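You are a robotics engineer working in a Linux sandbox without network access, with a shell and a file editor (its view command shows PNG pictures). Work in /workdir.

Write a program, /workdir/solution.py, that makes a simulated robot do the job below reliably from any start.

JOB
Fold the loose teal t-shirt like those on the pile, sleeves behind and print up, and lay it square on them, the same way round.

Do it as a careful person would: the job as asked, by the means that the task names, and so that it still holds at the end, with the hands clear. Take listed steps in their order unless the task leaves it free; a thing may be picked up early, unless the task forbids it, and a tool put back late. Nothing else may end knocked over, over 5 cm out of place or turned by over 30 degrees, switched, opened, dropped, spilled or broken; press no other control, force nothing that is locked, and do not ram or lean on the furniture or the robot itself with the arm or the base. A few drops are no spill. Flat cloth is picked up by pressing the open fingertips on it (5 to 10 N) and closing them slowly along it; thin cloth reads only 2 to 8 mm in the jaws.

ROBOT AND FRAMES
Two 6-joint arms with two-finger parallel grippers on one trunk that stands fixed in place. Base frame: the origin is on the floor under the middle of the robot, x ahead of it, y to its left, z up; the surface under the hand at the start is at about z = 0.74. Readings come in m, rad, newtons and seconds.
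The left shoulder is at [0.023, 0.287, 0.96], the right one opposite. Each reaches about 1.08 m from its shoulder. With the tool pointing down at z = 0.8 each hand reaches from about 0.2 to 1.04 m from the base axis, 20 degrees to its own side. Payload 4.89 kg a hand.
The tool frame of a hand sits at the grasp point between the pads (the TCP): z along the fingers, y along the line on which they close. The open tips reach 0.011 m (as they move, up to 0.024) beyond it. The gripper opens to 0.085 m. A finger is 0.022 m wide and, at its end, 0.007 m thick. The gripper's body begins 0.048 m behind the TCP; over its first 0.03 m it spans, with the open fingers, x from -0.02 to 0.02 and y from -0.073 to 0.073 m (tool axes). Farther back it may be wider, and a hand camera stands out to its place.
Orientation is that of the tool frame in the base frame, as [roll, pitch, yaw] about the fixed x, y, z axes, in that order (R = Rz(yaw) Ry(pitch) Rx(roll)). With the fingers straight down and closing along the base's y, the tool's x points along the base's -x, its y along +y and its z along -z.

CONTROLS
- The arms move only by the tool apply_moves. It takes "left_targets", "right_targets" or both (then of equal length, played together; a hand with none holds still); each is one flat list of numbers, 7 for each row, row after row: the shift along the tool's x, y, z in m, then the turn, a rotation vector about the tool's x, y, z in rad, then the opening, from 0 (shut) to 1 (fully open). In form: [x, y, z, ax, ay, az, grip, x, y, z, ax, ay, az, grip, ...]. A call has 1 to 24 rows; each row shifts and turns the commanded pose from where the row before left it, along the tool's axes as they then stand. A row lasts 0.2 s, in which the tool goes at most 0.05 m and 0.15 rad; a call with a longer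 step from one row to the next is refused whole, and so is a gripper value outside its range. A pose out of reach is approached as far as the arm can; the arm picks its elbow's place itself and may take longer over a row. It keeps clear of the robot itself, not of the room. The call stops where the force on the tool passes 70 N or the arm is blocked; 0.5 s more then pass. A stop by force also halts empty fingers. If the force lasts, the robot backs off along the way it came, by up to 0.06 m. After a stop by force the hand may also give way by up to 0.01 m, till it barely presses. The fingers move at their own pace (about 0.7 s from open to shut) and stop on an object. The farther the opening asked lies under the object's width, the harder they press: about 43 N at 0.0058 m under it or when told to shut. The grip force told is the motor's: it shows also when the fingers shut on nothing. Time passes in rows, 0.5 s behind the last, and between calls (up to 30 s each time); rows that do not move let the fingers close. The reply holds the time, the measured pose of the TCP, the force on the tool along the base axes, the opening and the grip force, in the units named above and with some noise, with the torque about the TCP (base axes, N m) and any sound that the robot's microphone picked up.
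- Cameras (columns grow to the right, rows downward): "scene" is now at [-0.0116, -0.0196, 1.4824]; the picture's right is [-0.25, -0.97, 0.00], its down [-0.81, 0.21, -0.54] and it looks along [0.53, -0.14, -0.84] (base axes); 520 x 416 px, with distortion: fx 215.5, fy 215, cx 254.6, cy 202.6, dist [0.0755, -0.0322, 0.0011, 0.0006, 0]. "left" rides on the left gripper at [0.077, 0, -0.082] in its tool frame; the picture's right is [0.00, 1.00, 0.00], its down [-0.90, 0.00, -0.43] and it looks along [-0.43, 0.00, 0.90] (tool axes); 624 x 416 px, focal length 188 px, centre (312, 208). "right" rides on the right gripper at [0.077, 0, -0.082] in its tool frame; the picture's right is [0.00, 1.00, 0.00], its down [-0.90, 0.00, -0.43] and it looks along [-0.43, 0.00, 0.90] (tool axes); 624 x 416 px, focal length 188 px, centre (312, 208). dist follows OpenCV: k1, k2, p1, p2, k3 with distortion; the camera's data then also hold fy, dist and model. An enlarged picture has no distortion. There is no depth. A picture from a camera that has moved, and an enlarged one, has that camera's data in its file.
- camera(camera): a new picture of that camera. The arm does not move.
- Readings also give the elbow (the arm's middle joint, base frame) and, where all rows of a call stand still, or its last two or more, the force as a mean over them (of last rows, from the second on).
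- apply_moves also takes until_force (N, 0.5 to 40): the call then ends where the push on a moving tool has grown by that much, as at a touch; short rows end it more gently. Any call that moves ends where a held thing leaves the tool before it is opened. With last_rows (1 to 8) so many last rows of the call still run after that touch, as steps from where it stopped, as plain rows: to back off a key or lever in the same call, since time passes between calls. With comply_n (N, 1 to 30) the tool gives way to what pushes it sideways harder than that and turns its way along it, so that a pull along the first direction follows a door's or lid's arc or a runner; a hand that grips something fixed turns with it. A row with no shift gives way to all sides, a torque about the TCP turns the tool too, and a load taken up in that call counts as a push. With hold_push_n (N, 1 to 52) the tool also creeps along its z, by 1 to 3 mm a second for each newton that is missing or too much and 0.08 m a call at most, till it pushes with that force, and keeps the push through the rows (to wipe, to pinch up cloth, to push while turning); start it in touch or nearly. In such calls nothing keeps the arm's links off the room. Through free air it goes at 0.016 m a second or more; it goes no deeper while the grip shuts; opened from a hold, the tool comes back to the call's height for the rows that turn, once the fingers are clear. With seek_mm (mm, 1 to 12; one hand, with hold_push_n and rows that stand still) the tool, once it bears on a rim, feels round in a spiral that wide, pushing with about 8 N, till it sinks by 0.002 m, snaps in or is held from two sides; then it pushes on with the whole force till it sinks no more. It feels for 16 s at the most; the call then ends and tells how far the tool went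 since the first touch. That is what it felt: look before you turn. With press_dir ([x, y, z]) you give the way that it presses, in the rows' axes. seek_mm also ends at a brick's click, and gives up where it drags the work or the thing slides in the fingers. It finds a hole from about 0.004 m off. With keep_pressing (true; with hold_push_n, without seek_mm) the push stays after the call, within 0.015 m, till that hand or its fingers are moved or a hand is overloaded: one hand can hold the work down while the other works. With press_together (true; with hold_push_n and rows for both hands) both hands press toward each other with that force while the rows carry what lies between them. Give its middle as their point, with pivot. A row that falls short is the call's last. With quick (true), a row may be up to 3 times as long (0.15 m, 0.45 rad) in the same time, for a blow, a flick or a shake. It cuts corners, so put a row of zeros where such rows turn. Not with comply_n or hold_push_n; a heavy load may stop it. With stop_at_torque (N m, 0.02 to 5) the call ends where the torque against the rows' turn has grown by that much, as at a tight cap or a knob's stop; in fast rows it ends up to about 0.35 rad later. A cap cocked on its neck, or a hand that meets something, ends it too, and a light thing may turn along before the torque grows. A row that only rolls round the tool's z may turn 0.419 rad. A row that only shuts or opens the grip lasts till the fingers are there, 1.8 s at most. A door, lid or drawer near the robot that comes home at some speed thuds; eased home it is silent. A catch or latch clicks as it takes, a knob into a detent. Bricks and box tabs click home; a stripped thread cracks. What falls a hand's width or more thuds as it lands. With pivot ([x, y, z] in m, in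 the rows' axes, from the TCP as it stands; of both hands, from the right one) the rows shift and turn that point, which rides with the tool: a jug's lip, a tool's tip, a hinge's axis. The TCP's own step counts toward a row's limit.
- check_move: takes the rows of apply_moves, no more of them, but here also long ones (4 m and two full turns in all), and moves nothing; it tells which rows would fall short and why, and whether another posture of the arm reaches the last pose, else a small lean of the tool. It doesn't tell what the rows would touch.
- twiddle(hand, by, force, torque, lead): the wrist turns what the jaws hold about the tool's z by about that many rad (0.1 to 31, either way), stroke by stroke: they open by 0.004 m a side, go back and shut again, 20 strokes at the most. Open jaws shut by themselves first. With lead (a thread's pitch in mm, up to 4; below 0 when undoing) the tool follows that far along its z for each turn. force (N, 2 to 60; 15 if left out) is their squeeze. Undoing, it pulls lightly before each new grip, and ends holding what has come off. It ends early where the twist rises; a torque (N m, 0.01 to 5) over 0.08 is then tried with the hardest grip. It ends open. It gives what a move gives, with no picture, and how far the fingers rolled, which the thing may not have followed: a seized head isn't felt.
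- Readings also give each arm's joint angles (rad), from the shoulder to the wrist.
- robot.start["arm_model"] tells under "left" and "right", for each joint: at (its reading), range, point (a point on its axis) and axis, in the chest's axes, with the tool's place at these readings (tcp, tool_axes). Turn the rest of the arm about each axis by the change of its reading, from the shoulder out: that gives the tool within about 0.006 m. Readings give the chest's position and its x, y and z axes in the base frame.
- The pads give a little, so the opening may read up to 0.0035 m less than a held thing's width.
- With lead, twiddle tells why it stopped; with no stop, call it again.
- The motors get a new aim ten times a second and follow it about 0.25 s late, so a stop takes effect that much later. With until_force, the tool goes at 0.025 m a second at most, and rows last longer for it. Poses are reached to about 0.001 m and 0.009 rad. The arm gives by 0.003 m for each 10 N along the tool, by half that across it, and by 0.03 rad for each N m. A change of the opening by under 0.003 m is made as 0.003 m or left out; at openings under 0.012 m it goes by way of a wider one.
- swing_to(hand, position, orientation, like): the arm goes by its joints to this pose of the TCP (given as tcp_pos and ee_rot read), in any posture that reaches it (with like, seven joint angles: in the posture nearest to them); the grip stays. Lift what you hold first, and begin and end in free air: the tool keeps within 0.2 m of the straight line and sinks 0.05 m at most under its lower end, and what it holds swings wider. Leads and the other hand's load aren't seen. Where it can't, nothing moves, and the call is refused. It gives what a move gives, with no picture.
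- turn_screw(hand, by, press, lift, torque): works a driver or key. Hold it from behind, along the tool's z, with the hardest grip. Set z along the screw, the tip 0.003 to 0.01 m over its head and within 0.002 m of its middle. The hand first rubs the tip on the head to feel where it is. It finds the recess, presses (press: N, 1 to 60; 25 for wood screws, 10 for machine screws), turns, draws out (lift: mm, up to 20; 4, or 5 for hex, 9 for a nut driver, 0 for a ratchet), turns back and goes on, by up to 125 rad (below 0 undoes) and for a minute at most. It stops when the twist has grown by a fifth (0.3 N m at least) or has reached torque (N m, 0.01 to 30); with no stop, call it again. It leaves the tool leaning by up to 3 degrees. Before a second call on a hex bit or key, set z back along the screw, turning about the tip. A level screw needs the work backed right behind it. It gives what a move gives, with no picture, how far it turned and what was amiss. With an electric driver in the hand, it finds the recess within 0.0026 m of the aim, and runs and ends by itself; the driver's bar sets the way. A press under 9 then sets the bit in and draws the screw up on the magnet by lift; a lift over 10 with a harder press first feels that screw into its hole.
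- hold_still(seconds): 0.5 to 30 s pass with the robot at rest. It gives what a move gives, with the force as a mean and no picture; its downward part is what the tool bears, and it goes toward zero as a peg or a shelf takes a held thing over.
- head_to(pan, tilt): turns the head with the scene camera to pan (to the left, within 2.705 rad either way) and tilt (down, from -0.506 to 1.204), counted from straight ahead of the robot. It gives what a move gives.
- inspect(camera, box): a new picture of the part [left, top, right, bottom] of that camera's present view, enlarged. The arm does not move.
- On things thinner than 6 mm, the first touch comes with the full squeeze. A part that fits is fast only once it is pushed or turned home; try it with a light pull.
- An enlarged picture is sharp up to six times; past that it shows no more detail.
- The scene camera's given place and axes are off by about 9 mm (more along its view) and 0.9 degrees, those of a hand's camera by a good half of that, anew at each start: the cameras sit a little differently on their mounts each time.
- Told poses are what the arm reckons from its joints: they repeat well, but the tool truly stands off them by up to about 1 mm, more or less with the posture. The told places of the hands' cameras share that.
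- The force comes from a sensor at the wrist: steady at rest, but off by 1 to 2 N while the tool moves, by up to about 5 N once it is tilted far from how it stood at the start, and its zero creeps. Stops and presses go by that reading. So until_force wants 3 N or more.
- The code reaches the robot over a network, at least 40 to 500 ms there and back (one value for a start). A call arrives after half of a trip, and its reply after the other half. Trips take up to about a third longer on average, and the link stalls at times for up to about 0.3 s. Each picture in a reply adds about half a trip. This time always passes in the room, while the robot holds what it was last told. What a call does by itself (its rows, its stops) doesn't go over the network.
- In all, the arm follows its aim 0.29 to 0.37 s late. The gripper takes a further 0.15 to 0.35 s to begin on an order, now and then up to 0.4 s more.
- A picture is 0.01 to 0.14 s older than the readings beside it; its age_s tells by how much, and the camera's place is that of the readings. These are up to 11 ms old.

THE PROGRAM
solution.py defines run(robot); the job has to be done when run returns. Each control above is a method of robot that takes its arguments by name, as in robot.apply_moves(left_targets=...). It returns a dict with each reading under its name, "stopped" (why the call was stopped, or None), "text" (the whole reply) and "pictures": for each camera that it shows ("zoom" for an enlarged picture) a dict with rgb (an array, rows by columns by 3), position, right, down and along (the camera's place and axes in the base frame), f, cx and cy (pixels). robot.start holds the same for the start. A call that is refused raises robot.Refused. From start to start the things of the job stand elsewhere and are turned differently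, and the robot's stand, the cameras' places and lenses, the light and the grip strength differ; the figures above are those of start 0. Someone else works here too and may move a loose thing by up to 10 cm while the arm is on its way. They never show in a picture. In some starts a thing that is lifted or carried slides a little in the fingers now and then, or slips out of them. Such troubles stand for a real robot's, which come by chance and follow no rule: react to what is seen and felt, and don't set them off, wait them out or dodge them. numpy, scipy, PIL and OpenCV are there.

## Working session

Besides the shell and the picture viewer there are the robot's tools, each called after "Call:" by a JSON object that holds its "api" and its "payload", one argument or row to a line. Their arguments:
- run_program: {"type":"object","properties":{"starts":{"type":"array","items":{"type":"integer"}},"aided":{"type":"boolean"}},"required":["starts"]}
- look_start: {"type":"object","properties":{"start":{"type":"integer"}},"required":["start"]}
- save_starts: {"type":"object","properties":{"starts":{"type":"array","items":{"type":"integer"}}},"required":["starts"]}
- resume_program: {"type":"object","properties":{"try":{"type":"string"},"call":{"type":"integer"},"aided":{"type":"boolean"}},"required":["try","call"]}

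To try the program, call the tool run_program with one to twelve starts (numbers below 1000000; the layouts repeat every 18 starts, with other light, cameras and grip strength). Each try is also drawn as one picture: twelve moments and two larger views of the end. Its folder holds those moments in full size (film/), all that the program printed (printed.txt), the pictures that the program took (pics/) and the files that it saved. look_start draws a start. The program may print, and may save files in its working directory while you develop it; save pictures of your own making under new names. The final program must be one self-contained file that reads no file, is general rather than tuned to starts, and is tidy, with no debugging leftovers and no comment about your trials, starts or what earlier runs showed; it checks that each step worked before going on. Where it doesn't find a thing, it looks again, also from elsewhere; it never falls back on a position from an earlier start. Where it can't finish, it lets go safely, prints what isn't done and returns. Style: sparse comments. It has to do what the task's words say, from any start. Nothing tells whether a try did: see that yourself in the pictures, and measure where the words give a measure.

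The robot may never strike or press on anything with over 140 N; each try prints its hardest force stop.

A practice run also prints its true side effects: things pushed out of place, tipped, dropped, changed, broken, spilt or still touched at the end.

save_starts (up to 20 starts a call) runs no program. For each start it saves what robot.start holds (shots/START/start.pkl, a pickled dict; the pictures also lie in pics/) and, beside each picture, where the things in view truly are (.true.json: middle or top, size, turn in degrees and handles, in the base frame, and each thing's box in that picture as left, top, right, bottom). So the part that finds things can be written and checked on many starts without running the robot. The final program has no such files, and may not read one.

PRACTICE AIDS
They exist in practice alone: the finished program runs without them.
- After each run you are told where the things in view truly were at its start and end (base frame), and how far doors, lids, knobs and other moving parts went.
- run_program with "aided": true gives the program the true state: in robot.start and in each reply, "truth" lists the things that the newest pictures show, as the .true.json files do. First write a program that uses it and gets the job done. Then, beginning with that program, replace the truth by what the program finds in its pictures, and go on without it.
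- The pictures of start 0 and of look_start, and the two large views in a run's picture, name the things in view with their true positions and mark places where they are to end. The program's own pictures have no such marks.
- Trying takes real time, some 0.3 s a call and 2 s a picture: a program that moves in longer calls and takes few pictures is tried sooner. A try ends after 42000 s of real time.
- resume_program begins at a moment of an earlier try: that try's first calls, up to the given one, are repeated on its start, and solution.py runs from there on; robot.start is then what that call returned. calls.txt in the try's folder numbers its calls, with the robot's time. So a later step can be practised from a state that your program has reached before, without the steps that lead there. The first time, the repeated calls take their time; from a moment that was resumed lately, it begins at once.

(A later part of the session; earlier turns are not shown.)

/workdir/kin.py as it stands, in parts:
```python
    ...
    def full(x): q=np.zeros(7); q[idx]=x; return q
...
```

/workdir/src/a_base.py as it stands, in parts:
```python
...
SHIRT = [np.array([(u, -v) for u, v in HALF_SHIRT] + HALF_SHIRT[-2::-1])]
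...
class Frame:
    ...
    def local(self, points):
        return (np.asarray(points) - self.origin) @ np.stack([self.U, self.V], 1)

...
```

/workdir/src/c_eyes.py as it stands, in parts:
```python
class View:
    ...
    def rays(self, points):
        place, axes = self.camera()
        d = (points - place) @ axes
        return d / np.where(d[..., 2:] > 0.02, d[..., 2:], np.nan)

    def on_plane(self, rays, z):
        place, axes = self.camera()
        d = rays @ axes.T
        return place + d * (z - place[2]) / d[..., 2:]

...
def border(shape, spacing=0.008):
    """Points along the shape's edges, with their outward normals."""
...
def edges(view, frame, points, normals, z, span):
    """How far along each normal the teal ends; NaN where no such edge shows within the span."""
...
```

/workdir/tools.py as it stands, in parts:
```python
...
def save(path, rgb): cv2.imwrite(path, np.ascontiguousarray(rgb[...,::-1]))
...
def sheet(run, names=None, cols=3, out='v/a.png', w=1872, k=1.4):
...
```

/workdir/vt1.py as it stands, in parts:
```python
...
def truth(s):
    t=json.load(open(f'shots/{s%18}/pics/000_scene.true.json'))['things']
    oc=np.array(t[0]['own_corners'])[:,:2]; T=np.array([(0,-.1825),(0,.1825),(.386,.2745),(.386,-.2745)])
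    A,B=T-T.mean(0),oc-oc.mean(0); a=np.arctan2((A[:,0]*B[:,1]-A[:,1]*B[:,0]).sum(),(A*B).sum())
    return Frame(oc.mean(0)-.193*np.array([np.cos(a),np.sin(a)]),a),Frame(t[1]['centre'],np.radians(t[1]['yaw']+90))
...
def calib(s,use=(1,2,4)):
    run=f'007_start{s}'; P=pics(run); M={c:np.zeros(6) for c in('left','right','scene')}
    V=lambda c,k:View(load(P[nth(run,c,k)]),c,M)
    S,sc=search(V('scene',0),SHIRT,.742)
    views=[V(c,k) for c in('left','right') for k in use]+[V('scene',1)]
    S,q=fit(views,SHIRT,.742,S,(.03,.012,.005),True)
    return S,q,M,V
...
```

```bash
cd /workdir; cat mock.py; echo -------; cat kin.py; echo ------; cat exp/e5.py
```

```text
"""kinematic stand-in for the robot: catches crashes and unreachable poses before a slow try"""
import sys, pickle, json, numpy as np, copy
from scipy.spatial.transform import Rotation as Rot
import kin
class Refused(Exception): pass
class Mock:
    Refused=Refused
    def __init__(s,n,check=True):
        s.start=pickle.load(open(f'/workdir/shots/{n}/start.pkl','rb'))
        s.start['truth']=json.load(open(f'/workdir/shots/{n}/pics/000_scene.true.json'))['things']
        s.st=dict(s.start); s.q={h:np.array(s.start[h+'_joint angles']) for h in('left','right')}; s.check=check; s.n=0
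        s.pose={h:(np.array(s.st[h+'_tcp_pos']),Rot.from_euler('xyz',s.st[h+'_ee_rot'])) for h in s.q}; s.w={h:.085 for h in s.q}
    def apply_moves(s,left_targets=None,right_targets=None,**kw):
        s.st=dict(s.st); s.n+=1
        if left_targets and right_targets: assert len(left_targets)==len(right_targets)
        T={h:np.array(t).reshape(-1,7) for h,t in(('left',left_targets),('right',right_targets)) if t}
        n=len(next(iter(T.values()))); assert n<=24
        said=set()
        for k in range(n):
            for h,t in T.items():
                r=t[k]; p,R=s.pose[h]
                roll=np.allclose(r[:5],0,atol=1e-6)
                assert np.linalg.norm(r[:3])<=.05*(3 if kw.get('quick') else 1) and np.linalg.norm(r[3:6])<=(.419 if roll else .15)*(3 if kw.get('quick') else 1) and 0<=r[6]<=1
                s.pose[h]=(p+R.apply(r[:3]),R*Rot.from_rotvec(r[3:6])); s.w[h]=r[6]*.085
            if s.check and (k%3==2 or k==n-1):
                for h in T:
                    s.q[h],e=kin.ik(h,*s.pose[h],s.q[h])
                    if e>.002 and h not in said: said.add(h); print('!! unreachable',s.n,k,h,s.pose[h][0].round(3),round(e,3),s.q[h].round(2),file=sys.stderr)
                gp=kin.gap(s.q['left'],s.q['right'],s.w['left'],s.w['right'])
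                if gp[0]<.022 and 'gap' not in said: said.add('gap'); print('!! close',s.n,k,gp,s.pose['left'][0].round(3),s.pose['right'][0].round(3),file=sys.stderr)
        for h in T:
            p,R=s.pose[h]
            s.st[h+'_tcp_pos']=p.round(4).tolist(); s.st[h+'_ee_rot']=R.as_euler('xyz').round(3).tolist(); s.st[h+'_gripper_width']=max(.004,s.w[h]); s.st[h+'_joint angles']=s.q[h].round(3).tolist()
        s.st['time_s']=round(s.st['time_s']+.2*n+.7,1); s.st['pictures']={}; s.st['stopped']=None
        return s.st
    def camera(s,camera): s.n+=1; return dict(s.st,pictures={camera:s.start['pictures'][camera]})
    def inspect(s,camera,box): s.n+=1; return dict(s.st,pictures={'zoom':s.start['pictures'][camera]})
    def hold_still(s,seconds): s.n+=1; return s.st
    def check_move(s,**k): s.n+=1; return dict(s.st)
def fake_state(solution):
    def state(g,F,tag):
        S=solution.shirt_frame(g.robot.start['truth'])
        u0,u1={'strip':(0,.5),'packet':(.25,.5)}.get(tag,(.095,.345))
        return dict(neck=S(.484,0,.74),corners=[S(u,v,.74) for u in(u0,u1) for v in(-.11,.11)])
    solution.Rig.state=state; solution.log=lambda *a:None
if __name__=='__main__':
    import io,contextlib,solution
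    if hasattr(solution,'shirt_frame'): fake_state(solution)
    for n in map(int,sys.argv[1:]):
        m=Mock(n)
        with contextlib.redirect_stdout(io.StringIO()): solution.run(m)
        print(n,m.st['time_s'],m.n,flush=True)
-------
import numpy as np, pickle, json
from scipy.spatial.transform import Rotation as Rot
from scipy.optimize import least_squares
M=pickle.load(open('/workdir/shots/0/start.pkl','rb'))['arm_model']
def fk(h,q):
    m=M[h]; R=Rot.identity(); t=np.zeros(3); pts=[]
    for i in range(7):
        p=np.array(m['point'][i]); pts.append(R.apply(p)+t+[0,0,.96])
        if i==2: continue
        r=Rot.from_rotvec(np.array(m['axis'][i])*(q[i]-m['at'][i]))
        t=R.apply(p-r.apply(p))+t; R=R*r
    return R.apply(m['tcp'])+t+[0,0,.96], R*Rot.from_matrix(np.array(m['tool_axes']).T), pts
def ik(h,p,R,q0=None):
    m=M[h]; idx=[0,1,3,4,5,6]; lo,hi=np.array(m['range'])[idx].T
    def full(x): q=np.zeros(7); q[idx]=x; return q
    def f(x):
        a,b,_=fk(h,full(x)); return np.r_[a-p,0.3*(b*R.inv()).as_rotvec()]
    q0=np.array(m['at'] if q0 is None else q0)[idx]
    r=least_squares(f,np.clip(q0,lo+1e-4,hi-1e-4),bounds=(lo,hi)); return full(r.x),np.linalg.norm(r.fun)

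def caps(h,q,w=0.04):
    p,R,P=fk(h,q); z=R.apply([0,0,1]); x=R.apply([1,0,0]); y=R.apply([0,1,0])
    c=P[6]-z*0.1
    lat=(P[5]-P[4])/np.linalg.norm(P[5]-P[4]); d=(c-P[5])/np.linalg.norm(c-P[5])
    return {'upper':(P[1],P[3]+lat*0.131,.055),'fore':(P[3],P[4],.04),'w1':(P[4]-lat*.02,P[5]-lat*.007,.04),'w2':(P[5]-d*.01,c+d*.01,.04),
            'w3':(c-z*.02,p-z*.09,.04),'cam':(p+x*.077-z*.095,p+x*.04-z*.11,.025),
            'knuckle':(p-z*.06-y*(.02+w*.4),p-z*.06+y*(.02+w*.4),.018),'f1':(p-z*.05-y*(w/2+.008),p+z*.012-y*(w/2+.004),.011),'f2':(p-z*.05+y*(w/2+.008),p+z*.012+y*(w/2+.004),.011)}
def segd(a,b,c,d):
    t=np.linspace(0,1,12)[:,None]; A=a+(b-a)*t; e=d-c
    s=np.clip((A-c)@e/(e@e),0,1)[:,None]; return np.linalg.norm(A-c-s*e,axis=1).min()
def gap(ql,qr,wl=.04,wr=.04):
    L,R=caps('left',ql,wl),caps('right',qr,wr)
    return min((round(segd(*l[:2],*r[:2])-l[2]-r[2],3),a,b) for a,l in L.items() for b,r in R.items())
------


def run(robot):
    g = Rig(robot)
    S, P = shirt_frame(robot.start["truth"]), pile_frame(robot.start["truth"])

    def pose(h, tip, R, w=0.085):
        return W(tip, Rot.from_rotvec(lean_out(h, tip, R)) * R, w)
    for u, v, z, yaw in ((0.12, 0.15, 1.05, 0), (0.25, 0.2, 0.93, np.pi / 2), (0.2, 0.15, 0.93, 0), (0.25, 0.11, 1.02, -np.pi / 2)):
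        g.move(**{h: pose(h, S(u, s * v, z), S.tool(s * yaw)) for h, s in SIDE.items()}); g.show("view")
        g.cam("left"); g.cam("right")
    g.cam("scene")
    g.move(left=W(S(0.15, 0.27, 0.765), S.tool(-np.pi / 2), 0.0), right=pose("right", P(0, 0.06, 1.05), P.tool(np.pi / 2))); g.show("pile view")
    g.cam("right"); g.zoom("right", [162, 20, 462, 220])
    g.move(left=W(S(0.15, 0.27, 0.725), S.tool(-np.pi / 2), 0.0), step=0.002, kw=dict(until_force=3)); g.show("table")
    log("table", g.pos("left")[2] - ext(0), g.last["text"])
    g.move(left=(g.pos("left") + Z * 0.1, None, None), right=pose("right", P(0.06, 0.0, 1.05), P.tool(0)))
    g.cam("right")
    g.move(right=W(P(0.03, 0, 0.84), P.tool(0), 0.0))
    g.move(right=W(P(0.03, 0, 0.78), P.tool(0), 0.0), step=0.003, kw=dict(until_force=3)); g.show("pile")
    log("pile", g.pos("right")[2] - ext(0), g.last["text"])
    g.move(right=(g.pos("right") + Z * 0.1, None, None))
```

```bash
cd /workdir; ls runs/006_start13 runs/006_start13/pics runs/006_start13/film; cat runs/006_start13/log.txt | cut -c1-260; cat shots/0/pics/000_scene.true.json
```

```text
runs/006_start13:
calls.txt
film
film.png
log.txt
pics
printed.txt
solution.py

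runs/006_start13/film:
00_0s.png
01_6s.png
02_19s.png
03_24s.png
04_37s.png
05_42s.png
06_56s.png
07_61s.png
08_78s.png
09_85s.png
10_102s.png
11_105s.png

runs/006_start13/pics:
000_left.json
000_left.png
000_right.json
000_right.png
000_scene.json
000_scene.png
023_left.json
023_left.png
024_right.json
024_right.png
025_zoom.json
025_zoom.png
029_zoom.json
029_zoom.png
034_left.json
034_left.png
035_right.json
035_right.png
037_zoom.json
037_zoom.png
042_right.json
042_right.png
046_left.json
046_left.png
047_right.json
047_right.png
048_zoom.json
048_zoom.png
050_zoom.json
050_zoom.png
053_zoom.json
053_zoom.png
054_zoom.json
054_zoom.png
056_left.json
056_left.png
057_zoom.json
057_zoom.png
060_right.json
060_right.png
061_zoom.json
061_zoom.png
063_left.json
063_left.png
064_zoom.json
064_zoom.png
068_left.json
068_left.png
069_right.json
069_right.png
070_zoom.json
070_zoom.png
VARIANT ((0.033, 0.001, 0.016, 0.0), 6, ('tilt', 0.045), 'sweep')
[pressed] call=3 t=10.1 real=89 stop=None
    left [0.68, 0.2604, 0.7648] err [0.2, -0.5, 0.8] 0.005 F [-0.1, -1.5, 1.6] w 0.0389 2.2
    right [0.3635, 0.1369, 0.7647] err [-0.1, 0.0, 1.2] 0.005 F [0.4, 0.0, 3.7] w 0.0374 0.1
[pinched] call=4 t=12.8 real=255 stop=None
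    left [0.6819, 0.2447, 0.7663] err [0.3, 0.2, 1.5] 0.004 F [-0.8, 0.9, 2.7] w 0.0044 6.1
    right [0.3655, 0.1186, 0.766] err [-0.2, 0.1, 1.2] 0.006 F [0.4, 2.0, 4.7] w 0.0044 6.6
[over] call=5 t=16.0 real=429 stop=None
    left [0.7089, -0.0005, 0.7762] err [-0.1, -0.6, 0.7] 0.003 F [0.4, -0.9, 0.4] w 0.0044 6.4
    right [0.374, 0.0344, 0.7743] err [-1.1, -0.6, -0.2] 0.005 F [-0.1, 0.0, 0.7] w 0.0044 6.2
[pressed] call=10 t=30.3 real=590 stop=None
    left [0.402, -0.2051, 0.7648] err [0.1, -1.1, 1.3] 0.004 F [-0.1, 0.7, 2.9] w 0.0377 0.5
    right [0.7378, -0.255, 0.7652] err [0.1, -0.2, 1.2] 0.003 F [-0.4, 0.1, 3.5] w 0.0337 0.4
[pinched] call=11 t=33.6 real=704 stop=None
    left [0.3998, -0.1875, 0.7664] err [-0.0, -1.9, 1.6] 0.004 F [-0.9, -2.5, 4.3] w 0.0041 21.9
    right [0.7361, -0.2379, 0.7659] err [0.3, 0.5, 1.1] 0.006 F [0.4, -1.3, 4.8] w 0.0033 21.9
[over] call=12 t=36.8 real=937 stop=None
    left [0.391, -0.103, 0.7752] err [0.6, -0.9, 0.7] 0.001 F [0.6, -0.2, 0.8] w 0.0041 21.9
    right [0.7082, 0.0066, 0.7795] err [-0.2, 0.6, -0.0] 0.003 F [0.1, 0.2, 0.7] w 0.0033 22.0
TRUTH strip centre [0.256, -0.002, 0.006] top 0.02 neck [0.481, -0.002, 0.002] 
    corners [[-0.001, 0.105, 0.013], [-0.001, -0.112, 0.009], [0.47, -0.104, 0.01], [0.471, 0.103, 0.007]] 
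    own [[0.003, -0.052, 0.017], [0.003, 0.044, 0.018], [0.376, -0.043, 0.012], [0.374, 0.046, 0.013]] {'lies_open': 0.58}
[pressed] call=19 t=49.2 real=1113 stop=None
    left [0.3457, 0.046, 0.7655] err [0.2, -1.2, 1.9] 0.01 F [-0.7, 1.3, 5.0] w 0.0429 0.2
    right [0.3649, -0.1227, 0.7652] err [0.2, 1.1, 1.6] 0.006 F [0.1, -0.3, 7.2] w 0.0433 1.0
[pinched] call=20 t=51.9 real=1215 stop=None
    left [0.3658, 0.0476, 0.7675] err [-0.6, -1.9, 2.0] 0.008 F [-1.9, -0.1, 8.3] w 0.0041 21.3
    right [0.3844, -0.1206, 0.7677] err [-1.2, 0.8, 2.2] 0.003 F [-2.6, -0.2, 8.8] w 0.007 5.7
[over] call=22 t=56.3 real=1388 stop=None
    left [0.7737, 0.0941, 0.7805] err [-0.1, -1.1, -0.0] 0.002 F [0.3, -0.3, 1.0] w 0.0037 21.4
    right [0.7925, -0.0758, 0.7802] err [-0.5, -0.1, -0.3] 0.003 F [0.3, 0.4, 1.4] w 0.0037 21.6
TRUTH packet centre [0.354, -0.002, 0.011] top 0.044 neck [0.476, -0.001, 0.002] 
    corners [[0.247, 0.102, 0.016], [0.251, -0.112, 0.01], [0.48, -0.106, 0.022], [0.465, 0.104, 0.005]] 
    own [[0.481, -0.058, 0.012], [0.462, 0.049, 0.028], [0.373, -0.043, 0.011], [0.372, 0.046, 0.009]] {'lies_open': 0.29}
length 0.24283074213929556
[touch] call=29 t=65.3 real=1587 stop=None
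    left [0.5573, 0.2867, 0.9495] err [-0.7, -1.3, -0.5] 0.005 F [0.1, -0.6, -0.2] w 0.0851 0.0
    right [0.7104, 0.0021, 0.7658] err [0.0, 0.0, 0.0] 0.0 F [-0.1, 0.3, 0.2] w 0.0851 0.0
tip height 0.014830349920047059
[twisted] call=30 t=70.9 real=1886 stop=None
    left [0.5572, 0.2867, 0.9496] err [-0.8, -1.3, -0.4] 0.005 F [0.4, -0.2, -0.2] w 0.0851 0.1
    right [0.5627, -0.0144, 0.7579] err [0.0, 0.0, 0.0] 0.0 F [1.4, 1.1, 6.1] w 0.0851 0.2
TRUTH twisted centre [0.231, -0.003, 0.011] top 0.041 neck [0.116, -0.047, 0.002] 
    corners [[0.079, 0.04, 0.019], [0.164, -0.14, 0.006], [0.368, -0.06, 0.017], [0.289, 0.134, 0.011]] 
    own [[0.093, 0.005, 0.011], [0.146, -0.088, 0.028], [0.199, 0.028, 0.011], [0.23, -0.053, 0.009]] {'lies_open': 0.29}
fold end [0.2887102  0.13362418] [ 0.36755791 -0.06038366] 0.38602434077665093
[pressed] call=37 t=81.6 real=2023 stop=None
    left [0.6127, 0.0993, 0.7644] err [0.4, -1.5, 2.3] 0.007 F [-0.7, 0.7, 7.0] w 0.0581 1.7
    right [0.6914, -0.0455, 0.7627] err [-0.2, -0.5, 0.6] 0.015 F [-0.1, 0.0, 11.0] w 0.0592 3.0
[gripped] call=39 t=85.1 real=2248 stop=None
    left [0.5939, 0.0886, 0.769] err [2.1, -1.1, 4.0] 0.005 F [2.9, 1.7, 10.6] w 0.0111 21.2
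    right [0.6725, -0.0554, 0.768] err [1.4, 0.8, 3.0] 0.008 F [4.5, 3.0, 14.9] w 0.01 20.2
TRUTH gripped centre [-0.109, -0.001, 0.011] top 0.04 neck [-0.226, 0.002, 0.002] 
    corners [[-0.227, 0.103, 0.016], [-0.219, -0.103, 0.005], [-0.032, -0.105, 0.027], [-0.032, 0.104, 0.023]] 
    own [[-0.229, 0.061, 0.011], [-0.218, -0.05, 0.027], [-0.123, 0.04, 0.012], [-0.126, -0.047, 0.009]] {'lies_open': 0.25}
leans 0.0 [[0.0, -0.0], [0.0, 0.0]]
[lifted] call=42 t=89.2 real=2481 stop=None
    left [0.434, 0.0032, 1.0582] err [-0.3, -0.9, -1.1] 0.005 F [0.1, -0.5, -1.1] w 0.0104 20.3
    right [0.5144, -0.1413, 1.0566] err [0.8, 0.4, -2.7] 0.008 F [-0.1, 0.4, -0.3] w 0.0081 15.7
TRUTH hang centre [-0.219, 0.001, 0.218] top 0.326 neck [-0.208, 0.006, 0.089] 
    corners [[-0.267, 0.112, 0.115], [-0.264, -0.094, 0.112], [-0.201, -0.1, 0.275], [-0.212, 0.105, 0.314]] 
    own [[-0.238, 0.077, 0.102], [-0.227, -0.063, 0.096], [-0.217, 0.037, 0.179], [-0.21, -0.039, 0.19]] {'lies_open': 0.08}
leans 0.99 [[50.0, -14.0], [20.0, 0.0]]
leans 0.17 [[0.0, -0.0], [10.0, 0.0]]
[carried] call=45 t=94.5 real=2725 stop=None
    left [0.6007, -0.4208, 1.0489] err [-0.6, -1.5, -1.2] 0.004 F [-0.6, -0.9, -1.3] w 0.0092 17.9
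    right [0.6077, -0.5907, 1.0565] err [-0.4, 0.7, -1.4] 0.01 F [-1.3, 1.2, -0.4] w 0.0081 15.2
TRUTH carried centre [0.149, 0.001, 0.218] top 0.323 neck [0.162, 0.007, 0.092] 
    corners [[0.098, -0.089, 0.114], [0.165, -0.101, 0.252], [0.17, 0.102, 0.149], [0.135, 0.113, 0.301]] 
    own [[0.155, 0.062, 0.097], [0.142, -0.065, 0.095], [0.15, 0.036, 0.18], [0.147, -0.032, 0.186]] {'lies_open': 0.08}
[laid] call=48 t=98.9 real=2871 stop=None
    left [0.3925, -0.4231, 0.8427] err [0.0, -1.5, 2.2] 0.01 F [2.5, -0.7, 4.3] w 0.0096 18.8
    right [0.3841, -0.5877, 0.8408] err [-1.2, -0.2, 0.7] 0.01 F [0.6, 0.3, 1.3] w 0.0081 15.3
TRUTH laid centre [-0.011, -0.0, 0.076] top 0.109 neck [0.111, 0.008, 0.064] 
    corners [[-0.083, 0.108, 0.088], [-0.088, -0.104, 0.098], [0.106, -0.107, 0.076], [0.099, 0.103, 0.07]] 
    own [[0.093, 0.079, 0.072], [0.097, -0.075, 0.066], [0.034, 0.031, 0.075], [0.018, -0.034, 0.068]] {'lies_open': 0.25}
[end] call=52 t=104.4 real=2968 stop=None
    left [0.4265, -0.1864, 0.949] err [-0.1, -1.2, -1.0] 0.008 F [0.6, 0.0, -0.9] w 0.0851 0.0
    right [0.4708, -0.5047, 0.9989] err [-0.2, 1.3, -1.1] 0.01 F [0.5, 0.8, -0.1] w 0.0851 0.0
TRUTH end centre [-0.019, 0.001, 0.074] top 0.094 neck [0.105, 0.015, 0.064] 
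    corners [[-0.135, 0.096, 0.067], [-0.124, -0.105, 0.073], [0.098, -0.108, 0.076], [0.084, 0.115, 0.073]] 
    own [[0.091, 0.083, 0.07], [0.096, -0.075, 0.066], [0.029, 0.034, 0.072], [0.017, -0.033, 0.068]] {'lies_open': 0.3}
{"time_s": 0.0, "things": [{"name": "teal recital t-shirt", "centre": [0.651, -0.127, 0.742], "corners": [[0.376, 0.032, 0.743], [0.408, -0.332, 0.742], [0.801, -0.39, 0.743], [0.753, 0.157, 0.743]], "top_z": 0.747, "own_corners": [[0.408, -0.332, 0.742], [0.376, 0.032, 0.743], [0.753, 0.157, 0.743], [0.801, -0.39, 0.743]], "lies_open": 1.0, "neck": [0.874, -0.108, 0.742], "box": [177, 139, 305, 236]}, {"name": "folded recital t-shirt", "centre": [0.595, -0.554, 0.792], "size": [0.215, 0.244, 0.021], "yaw": -96.0, "tilt": 0, "foot_top_z": [0.781, 0.802], "box": [309, 140, 370, 180]}, {"name": "folded recital t-shirt", "centre": [0.596, -0.565, 0.771], "size": [0.215, 0.244, 0.021], "yaw": -95.0, "tilt": 0, "foot_top_z": [0.759, 0.783], "box": [310, 151, 369, 182]}, {"name": "folded recital t-shirt", "centre": [0.602, -0.562, 0.75], "size": [0.215, 0.244, 0.021], "yaw": -98.0, "tilt": 0, "foot_top_z": [0.738, 0.762], "box": [307, 149, 364, 185]}]}
```

```bash
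cd /workdir; python3 -c "
from tools import *
sheet('006_start13',cols=4)
"; ls runs
```

```text
002_start1
003_start4
004_start12
004_start4
004_start6
005_start1
005_start12
005_start13
005_start17
005_start3
005_start4
005_start6
005_start7
006_start10
006_start11
006_start12
006_start13
006_start16
006_start17
006_start2
006_start4
006_start7
006_start9
007_start18
007_start20
007_start21
007_start23
007_start24
007_start25
007_start26
007_start28
007_start29
007_start30
007_start32
007_start33
```

View /workdir/v/a.png

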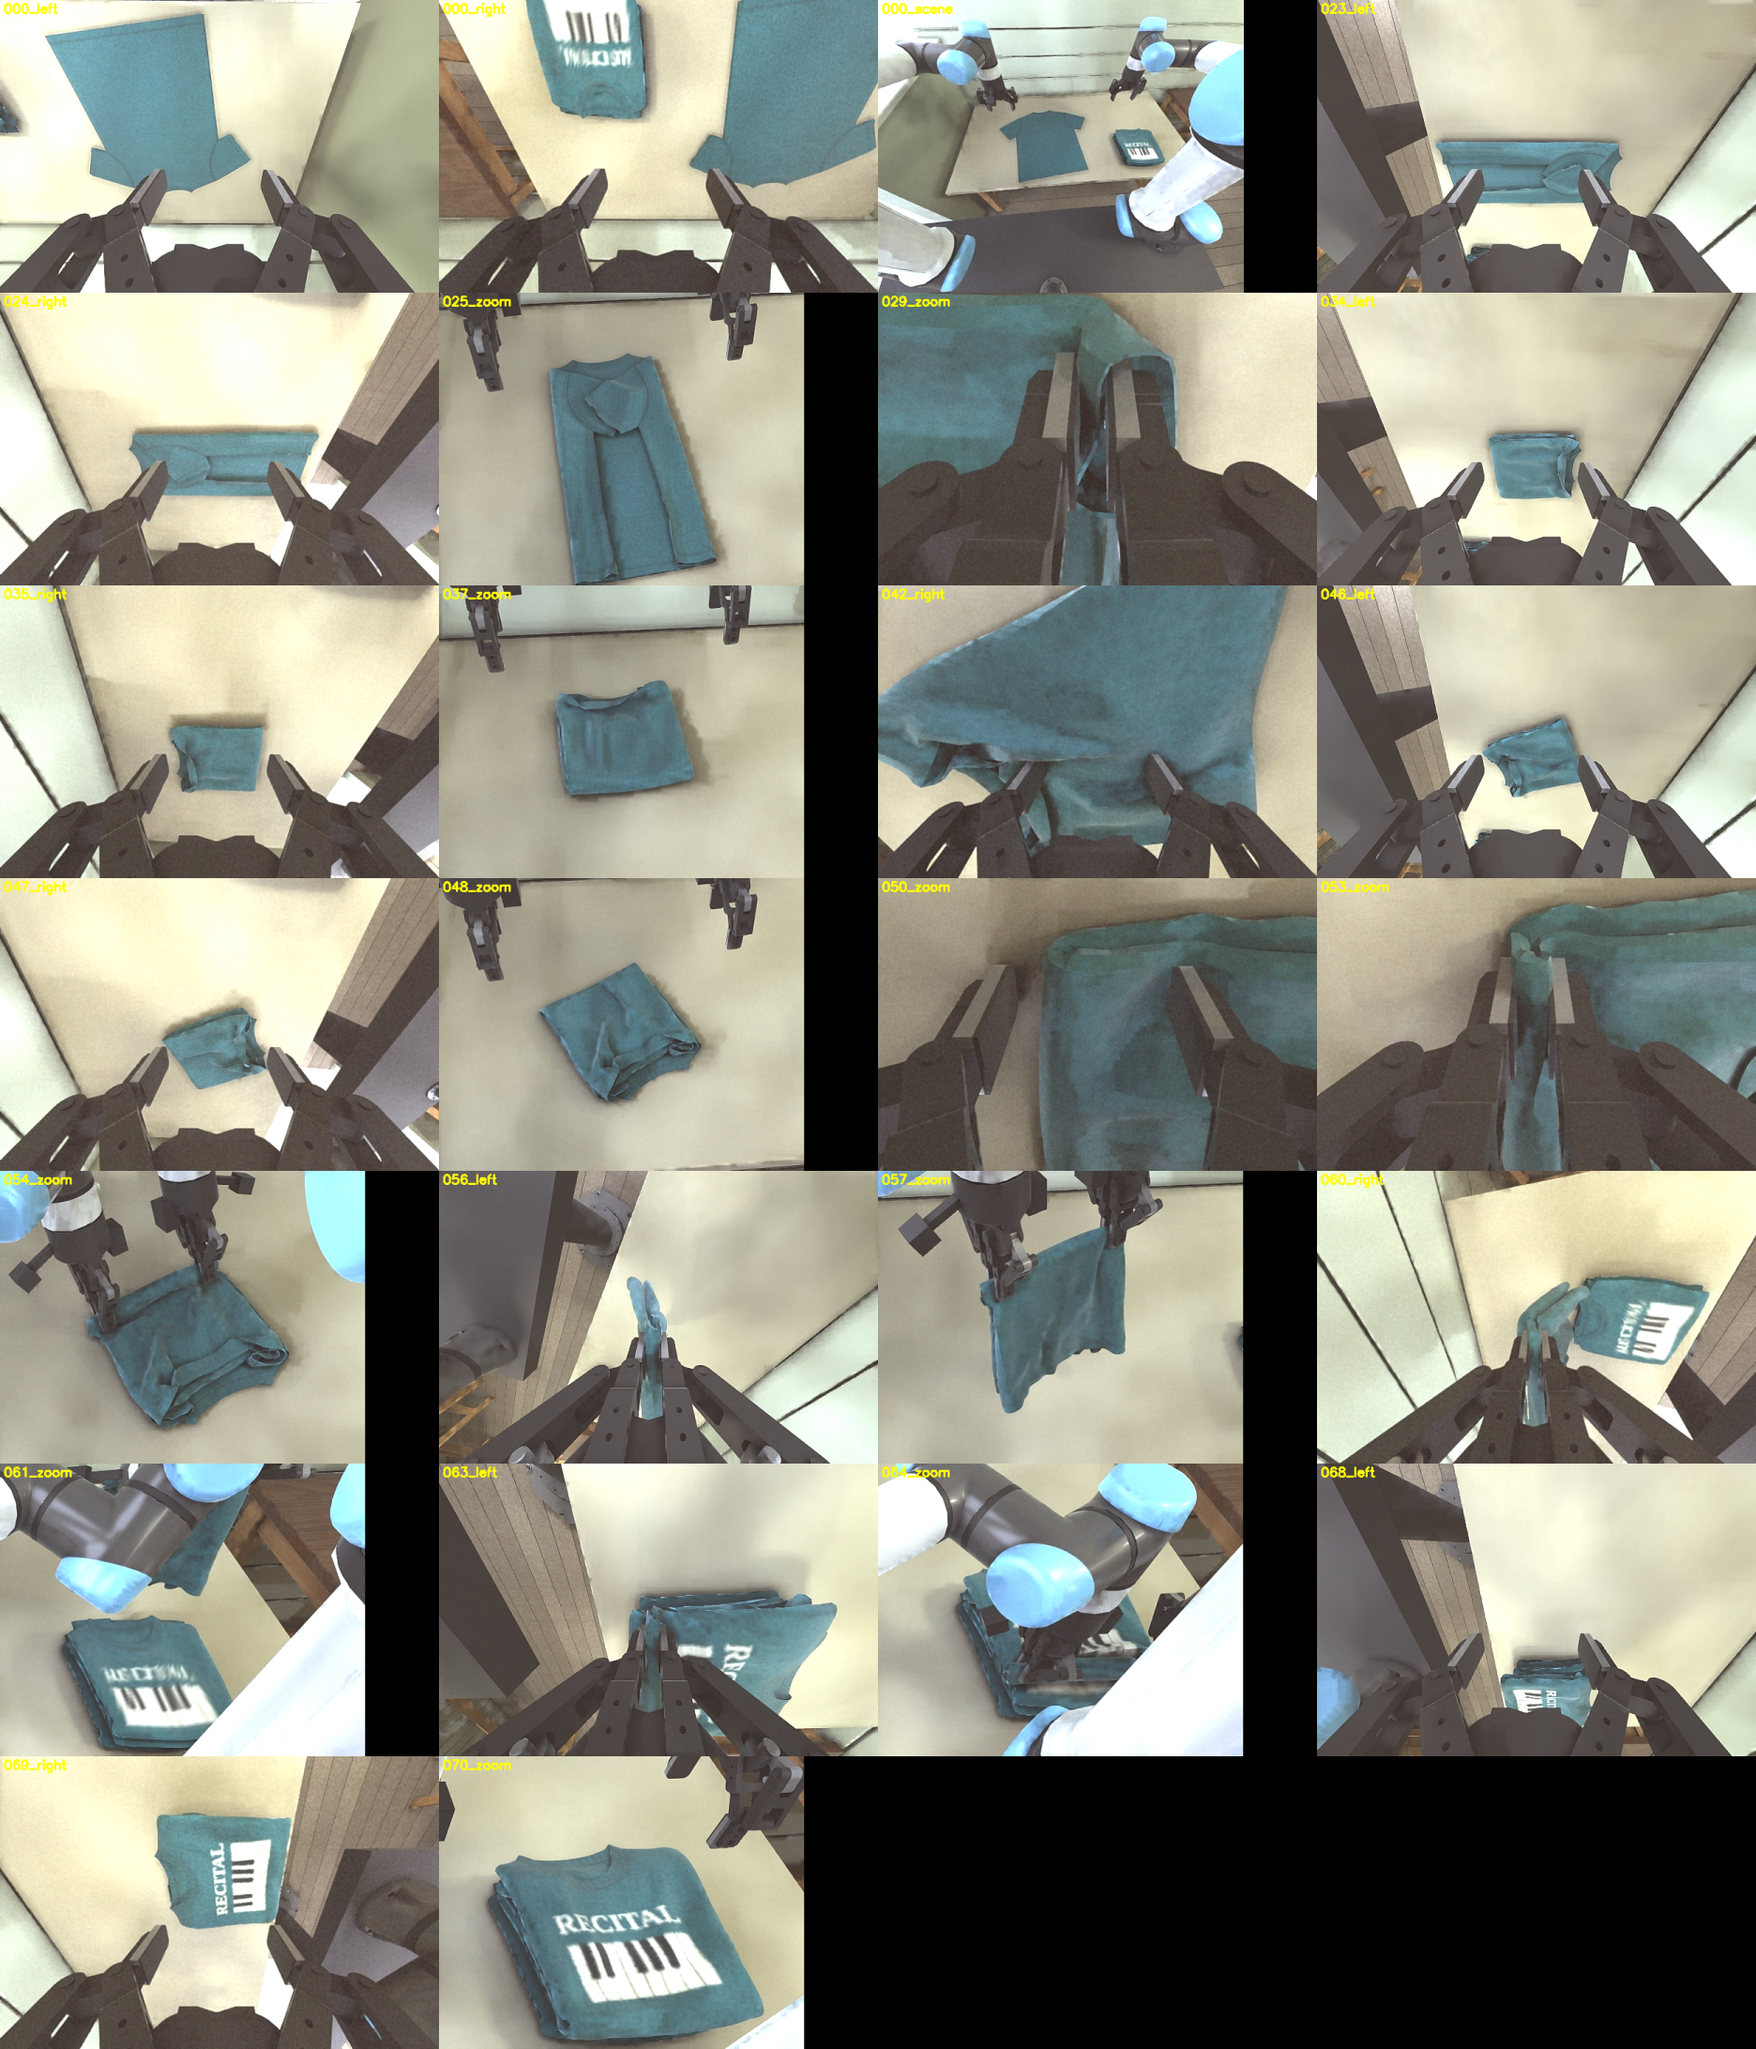

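```bash
cd /workdir; cat > vt2.py <<'EOF'
from vt1 import *
np.set_printoptions(suppress=True,linewidth=200)
SS=[18,20,21,23,24,25,26,28,29,30,32,33]
pts,nor=border(SHIRT)
data=[]
for s in SS:
    S,q,M,V=calib(s); TS,TP=truth(s)
    obs=[]
    for v in [V(c,k) for c in('left','right') for k in (0,1,2,3,4)]+[V('scene',1)]:
        off=edges(v,S,pts,nor,.742,.009); ok=np.isfinite(off); at=pts[ok]+off[ok,None]*nor[ok]
        obs.append((v,v.rays(S(at[:,0],at[:,1],.742)),np.flatnonzero(ok)))
    data.append((M,TS,obs))
# per border point offset (free), alternate with mounts but remove mean of mounts
def res(M,TS,obs,d,z=.742): return [(((TS.local(v.on_plane(r,z))-pts[i])*nor[i]).sum(1)-d[i]) for v,r,i in obs]
d=np.zeros(len(pts)); names=['left','right','scene']
for it in range(12):
    acc=[[] for _ in pts]
    for M,TS,obs in data:
        def f(x):
            M.update(zip(names,x.reshape(3,6))); return np.concatenate(res(M,TS,obs,d)+[x*np.tile([.15]*3+[.1]*3,3)])
        x=least_squares(f,np.concatenate([M[n] for n in names]),loss='soft_l1',f_scale=.001,x_scale=.01).x; f(x)
        for (v,r,i),e in zip(obs,res(M,TS,obs,d)):
            if v.name!='scene':
                for a,b in zip(i,e): acc[a].append(b)
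    d+=1.5*np.array([np.median(a) if a else 0 for a in acc])
    print(it,[ (np.mean([M[n] for M,_,_ in data],0)*1000).round(1) for n in names])
print([ (np.std([M[n] for M,_,_ in data],0)*1000).round(1) for n in names])
Q=pts+d[:,None]*nor
im=np.full((1100,1300,3),255,np.uint8); tf=lambda p:np.round(np.c_[(.32-p[:,1])*2000,(.53-p[:,0])*2000]).astype(np.int32)
cv2.polylines(im,[tf(SHIRT[0])],True,(0,0,255))
for p in tf(Q): cv2.circle(im,tuple(p),2,(255,0,0),-1)
for p in tf(Q*[1,-1]): cv2.circle(im,tuple(p),2,(0,160,0),-1)
save('v/a.png',im)
for p,q,n in zip(pts,Q,acc):
    if p[1]>=0 and (p[0]>.28 or int(p[0]*1000)%5==0): print(p.round(3),q.round(4),len(n),round(np.std(n)*1000,1),end=' | ')
EOF
time python3 vt2.py
```

```text
0 [array([ 3.1, -0.2,  2.6, -2.5, -8.2, -2.1]), array([-3.1,  1.3,  5.5,  0.6,  7. ,  1.2]), array([ 5.1,  2.3, -8.9,  2.8, -7.5, -2.7])]
1 [array([ 1.4, -0.5,  2.2, -1.7, -4.7, -1.8]), array([-1.7,  0.8,  5.6,  1.8,  5. ,  0.7]), array([-3.5, -4.2, -9. , -6. ,  1.4, -6. ])]
2 [array([ 0.4, -0.7,  1.8, -2.5, -2.9, -0.2]), array([-0.6,  0.4,  5.1,  0.3,  3. , -0.3]), array([ 1.2,  4. , -6.2,  2.8, -3.5, -4.5])]
3 [array([ 0.5, -0.9,  2. , -2.6, -3. , -0.5]), array([-0.4,  0.3,  5.1,  0.4,  2.5,  0.2]), array([-1.6,  0.8, -7.1, -0.8, -0.5, -5.2])]
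4 [array([ 0.4, -0.9,  2. , -2.7, -2.8, -0.3]), array([-0.2,  0.2,  5. ,  0.1,  2. ,  0.2]), array([-0.9,  2.4, -6.5,  0.9, -1.3, -4.7])]
5 [array([ 0.4, -1. ,  2. , -2.9, -2.8, -0.4]), array([-0.1,  0.2,  5. , -0. ,  1.8,  0.3]), array([-1.5,  2. , -6.4,  0.5, -0.6, -4.9])]
6 [array([ 0.4, -1. ,  2. , -3. , -2.7, -0.4]), array([-0. ,  0.1,  5. , -0.1,  1.7,  0.4]), array([-1.5,  2.2, -6.3,  0.7, -0.7, -4.8])]
7 [array([ 0.3, -1. ,  2.1, -3.1, -2.7, -0.5]), array([-0. ,  0.1,  5. , -0.2,  1.6,  0.5]), array([-1.6,  2.1, -6.2,  0.6, -0.5, -4.8])]
8 [array([ 0.3, -1. ,  2.1, -3.2, -2.7, -0.5]), array([ 0. ,  0.1,  5.1, -0.3,  1.5,  0.5]), array([-1.7,  2.1, -6.1,  0.7, -0.5, -4.8])]
9 [array([ 0.3, -1.1,  2.1, -3.2, -2.6, -0.5]), array([ 0. ,  0.1,  5.1, -0.3,  1.5,  0.6]), array([-1.7,  2.1, -6. ,  0.6, -0.5, -4.8])]
10 [array([ 0.3, -1.1,  2.1, -3.2, -2.6, -0.5]), array([ 0. ,  0. ,  5.1, -0.4,  1.5,  0.6]), array([-1.7,  2.1, -6. ,  0.7, -0.5, -4.8])]
11 [array([ 0.3, -1.1,  2.1, -3.3, -2.6, -0.5]), array([ 0.1,  0. ,  5.1, -0.4,  1.5,  0.6]), array([-1.7,  2.1, -6. ,  0.6, -0.5, -4.8])]
[array([3. , 3.2, 6. , 7.6, 5.1, 6.1]), array([3.5, 2.2, 7.1, 6.9, 6. , 6. ]), array([ 4.8,  8.1,  9.1,  8.2, 10.3,  8.3])]
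[0.485 0.008] [0.4813 0.0083] 32 1.0 | [0.486 0.016] [0.4822 0.0163] 36 1.1 | [0.49  0.037] [0.4879 0.0384] 26 1.3 | [0.494 0.045] [0.4913 0.0456] 26 1.5 | [0.496 0.065] [0.4934 0.0635] 26 0.9 | [0.492 0.072] [0.4877 0.0695] 27 0.8 | [0.482 0.092] [0.4781 0.0906] 27 0.7 | [0.478 0.1  ] [0.4756 0.0983] 27 0.7 | [0.475 0.107] [0.4726 0.1057] 28 0.7 | [0.472 0.114] [0.4696 0.1131] 28 0.7 | [0.468 0.121] [0.4667 0.1206] 28 0.9 | [0.465 0.129] [0.4638 0.1281] 28 0.8 | [0.462 0.136] [0.4612 0.1357] 29 0.8 | [0.458 0.143] [0.4582 0.1431] 29 0.8 | [0.451 0.157] [0.4532 0.1582] 30 0.8 | [0.447 0.164] [0.4497 0.1654] 29 0.9 | [0.443 0.171] [0.446  0.1724] 29 0.9 | [0.439 0.178] [0.4419 0.1793] 29 0.8 | [0.436 0.185] [0.438  0.1863] 30 0.9 | [0.432 0.192] [0.4341 0.1933] 32 0.8 | [0.428 0.199] [0.4299 0.2001] 33 0.8 | [0.424 0.206] [0.4259 0.2071] 33 0.9 | [0.42  0.213] [0.4219 0.214 ] 33 0.9 | [0.416 0.22 ] [0.418  0.2209] 33 0.9 | [0.412 0.227] [0.4139 0.2278] 33 0.9 | [0.408 0.234] [0.4096 0.2346] 33 0.8 | [0.405 0.241] [0.4056 0.2415] 35 0.9 | [0.401 0.248] [0.4012 0.2482] 35 0.9 | [0.397 0.255] [0.3973 0.2552] 35 1.0 | [0.393 0.262] [0.3933 0.2621] 36 0.9 | [0.379 0.271] [0.3741 0.2795] 12 1.5 | [0.372 0.267] [0.3673 0.2753] 13 1.3 | [0.365 0.263] [0.3603 0.2714] 13 1.3 | [0.358 0.259] [0.3536 0.267 ] 13 1.4 | [0.351 0.255] [0.3468 0.2627] 13 1.2 | [0.344 0.251] [0.3401 0.2584] 15 1.2 | [0.337 0.247] [0.3331 0.2544] 20 1.3 | [0.33  0.244] [0.3262 0.2504] 26 1.2 | [0.323 0.24 ] [0.3196 0.2458] 30 1.0 | [0.316 0.236] [0.3127 0.2418] 33 1.1 | [0.309 0.232] [0.3059 0.2376] 33 1.0 | [0.302 0.228] [0.2992 0.2331] 34 1.0 | [0.295 0.224] [0.2924 0.2289] 34 1.1 | [0.29  0.212] [0.2822 0.2099] 31 1.2 | [0.292 0.205] [0.2856 0.2026] 32 1.2 | [0.295 0.197] [0.2889 0.1952] 40 0.9 | [0.297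 0.19 ] [0.2927 0.1881] 41 1.0 | [0.292 0.182] [0.292  0.1813] 30 0.8 | [0.284 0.182] [0.284 0.182] 61 0.8 | [0.276 0.182] [0.276  0.1817] 73 0.8 | [0.26  0.182] [0.26   0.1815] 92 0.7 | [0.196 0.182] [0.196  0.1815] 92 0.7 | [0.18  0.182] [0.18   0.1813] 90 0.7 | [0.156 0.182] [0.156  0.1813] 89 0.8 | [0.116 0.182] [0.116 0.181] 86 0.7 | [0.076 0.182] [0.076  0.1814] 82 0.7 | [0.06  0.182] [0.06   0.1813] 81 0.6 | [0.036 0.182] [0.036  0.1813] 75 0.7 | [0.    0.174] [-0.001   0.1745] 52 1.2 | [0.    0.166] [-0.0009  0.1665] 52 1.3 | [0.    0.158] [-0.0006  0.1585] 52 1.2 | [0.   0.15] [-0.0008  0.1505] 52 1.1 | [0.    0.142] [-0.0007  0.1425] 52 1.1 | [0.    0.134] [-0.0009  0.1345] 52 1.1 | [0.    0.126] [-0.0007  0.1265] 52 1.0 | [0.    0.118] [-0.0007  0.1185] 52 1.0 | [0.   0.11] [-0.0007  0.1105] 52 1.0 | [0.    0.102] [-0.0006  0.1025] 53 1.0 | [0.    0.094] [-0.0009  0.0945] 53 1.0 | [0.    0.086] [-0.0006  0.0865] 53 1.0 | [0.    0.078] [-0.001   0.0785] 53 1.0 | [0.   0.07] [-0.0008  0.0705] 53 1.0 | [0.    0.062] [-0.0009  0.0625] 53 1.0 | [0.    0.054] [-0.0008  0.0545] 53 1.0 | [0.    0.046] [-0.001   0.0465] 53 1.0 | [0.    0.038] [-0.0005  0.0385] 53 1.0 | [0.   0.03] [-0.0008  0.0305] 53 0.9 | [0.    0.022] [-0.001   0.0225] 61 1.0 | [0.    0.014] [-0.0008  0.0145] 59 1.1 | [0.    0.006] [-0.0008  0.0065] 55 1.2 | 
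real	0m44.738s
user	1m2.850s
sys	0m4.588s
```

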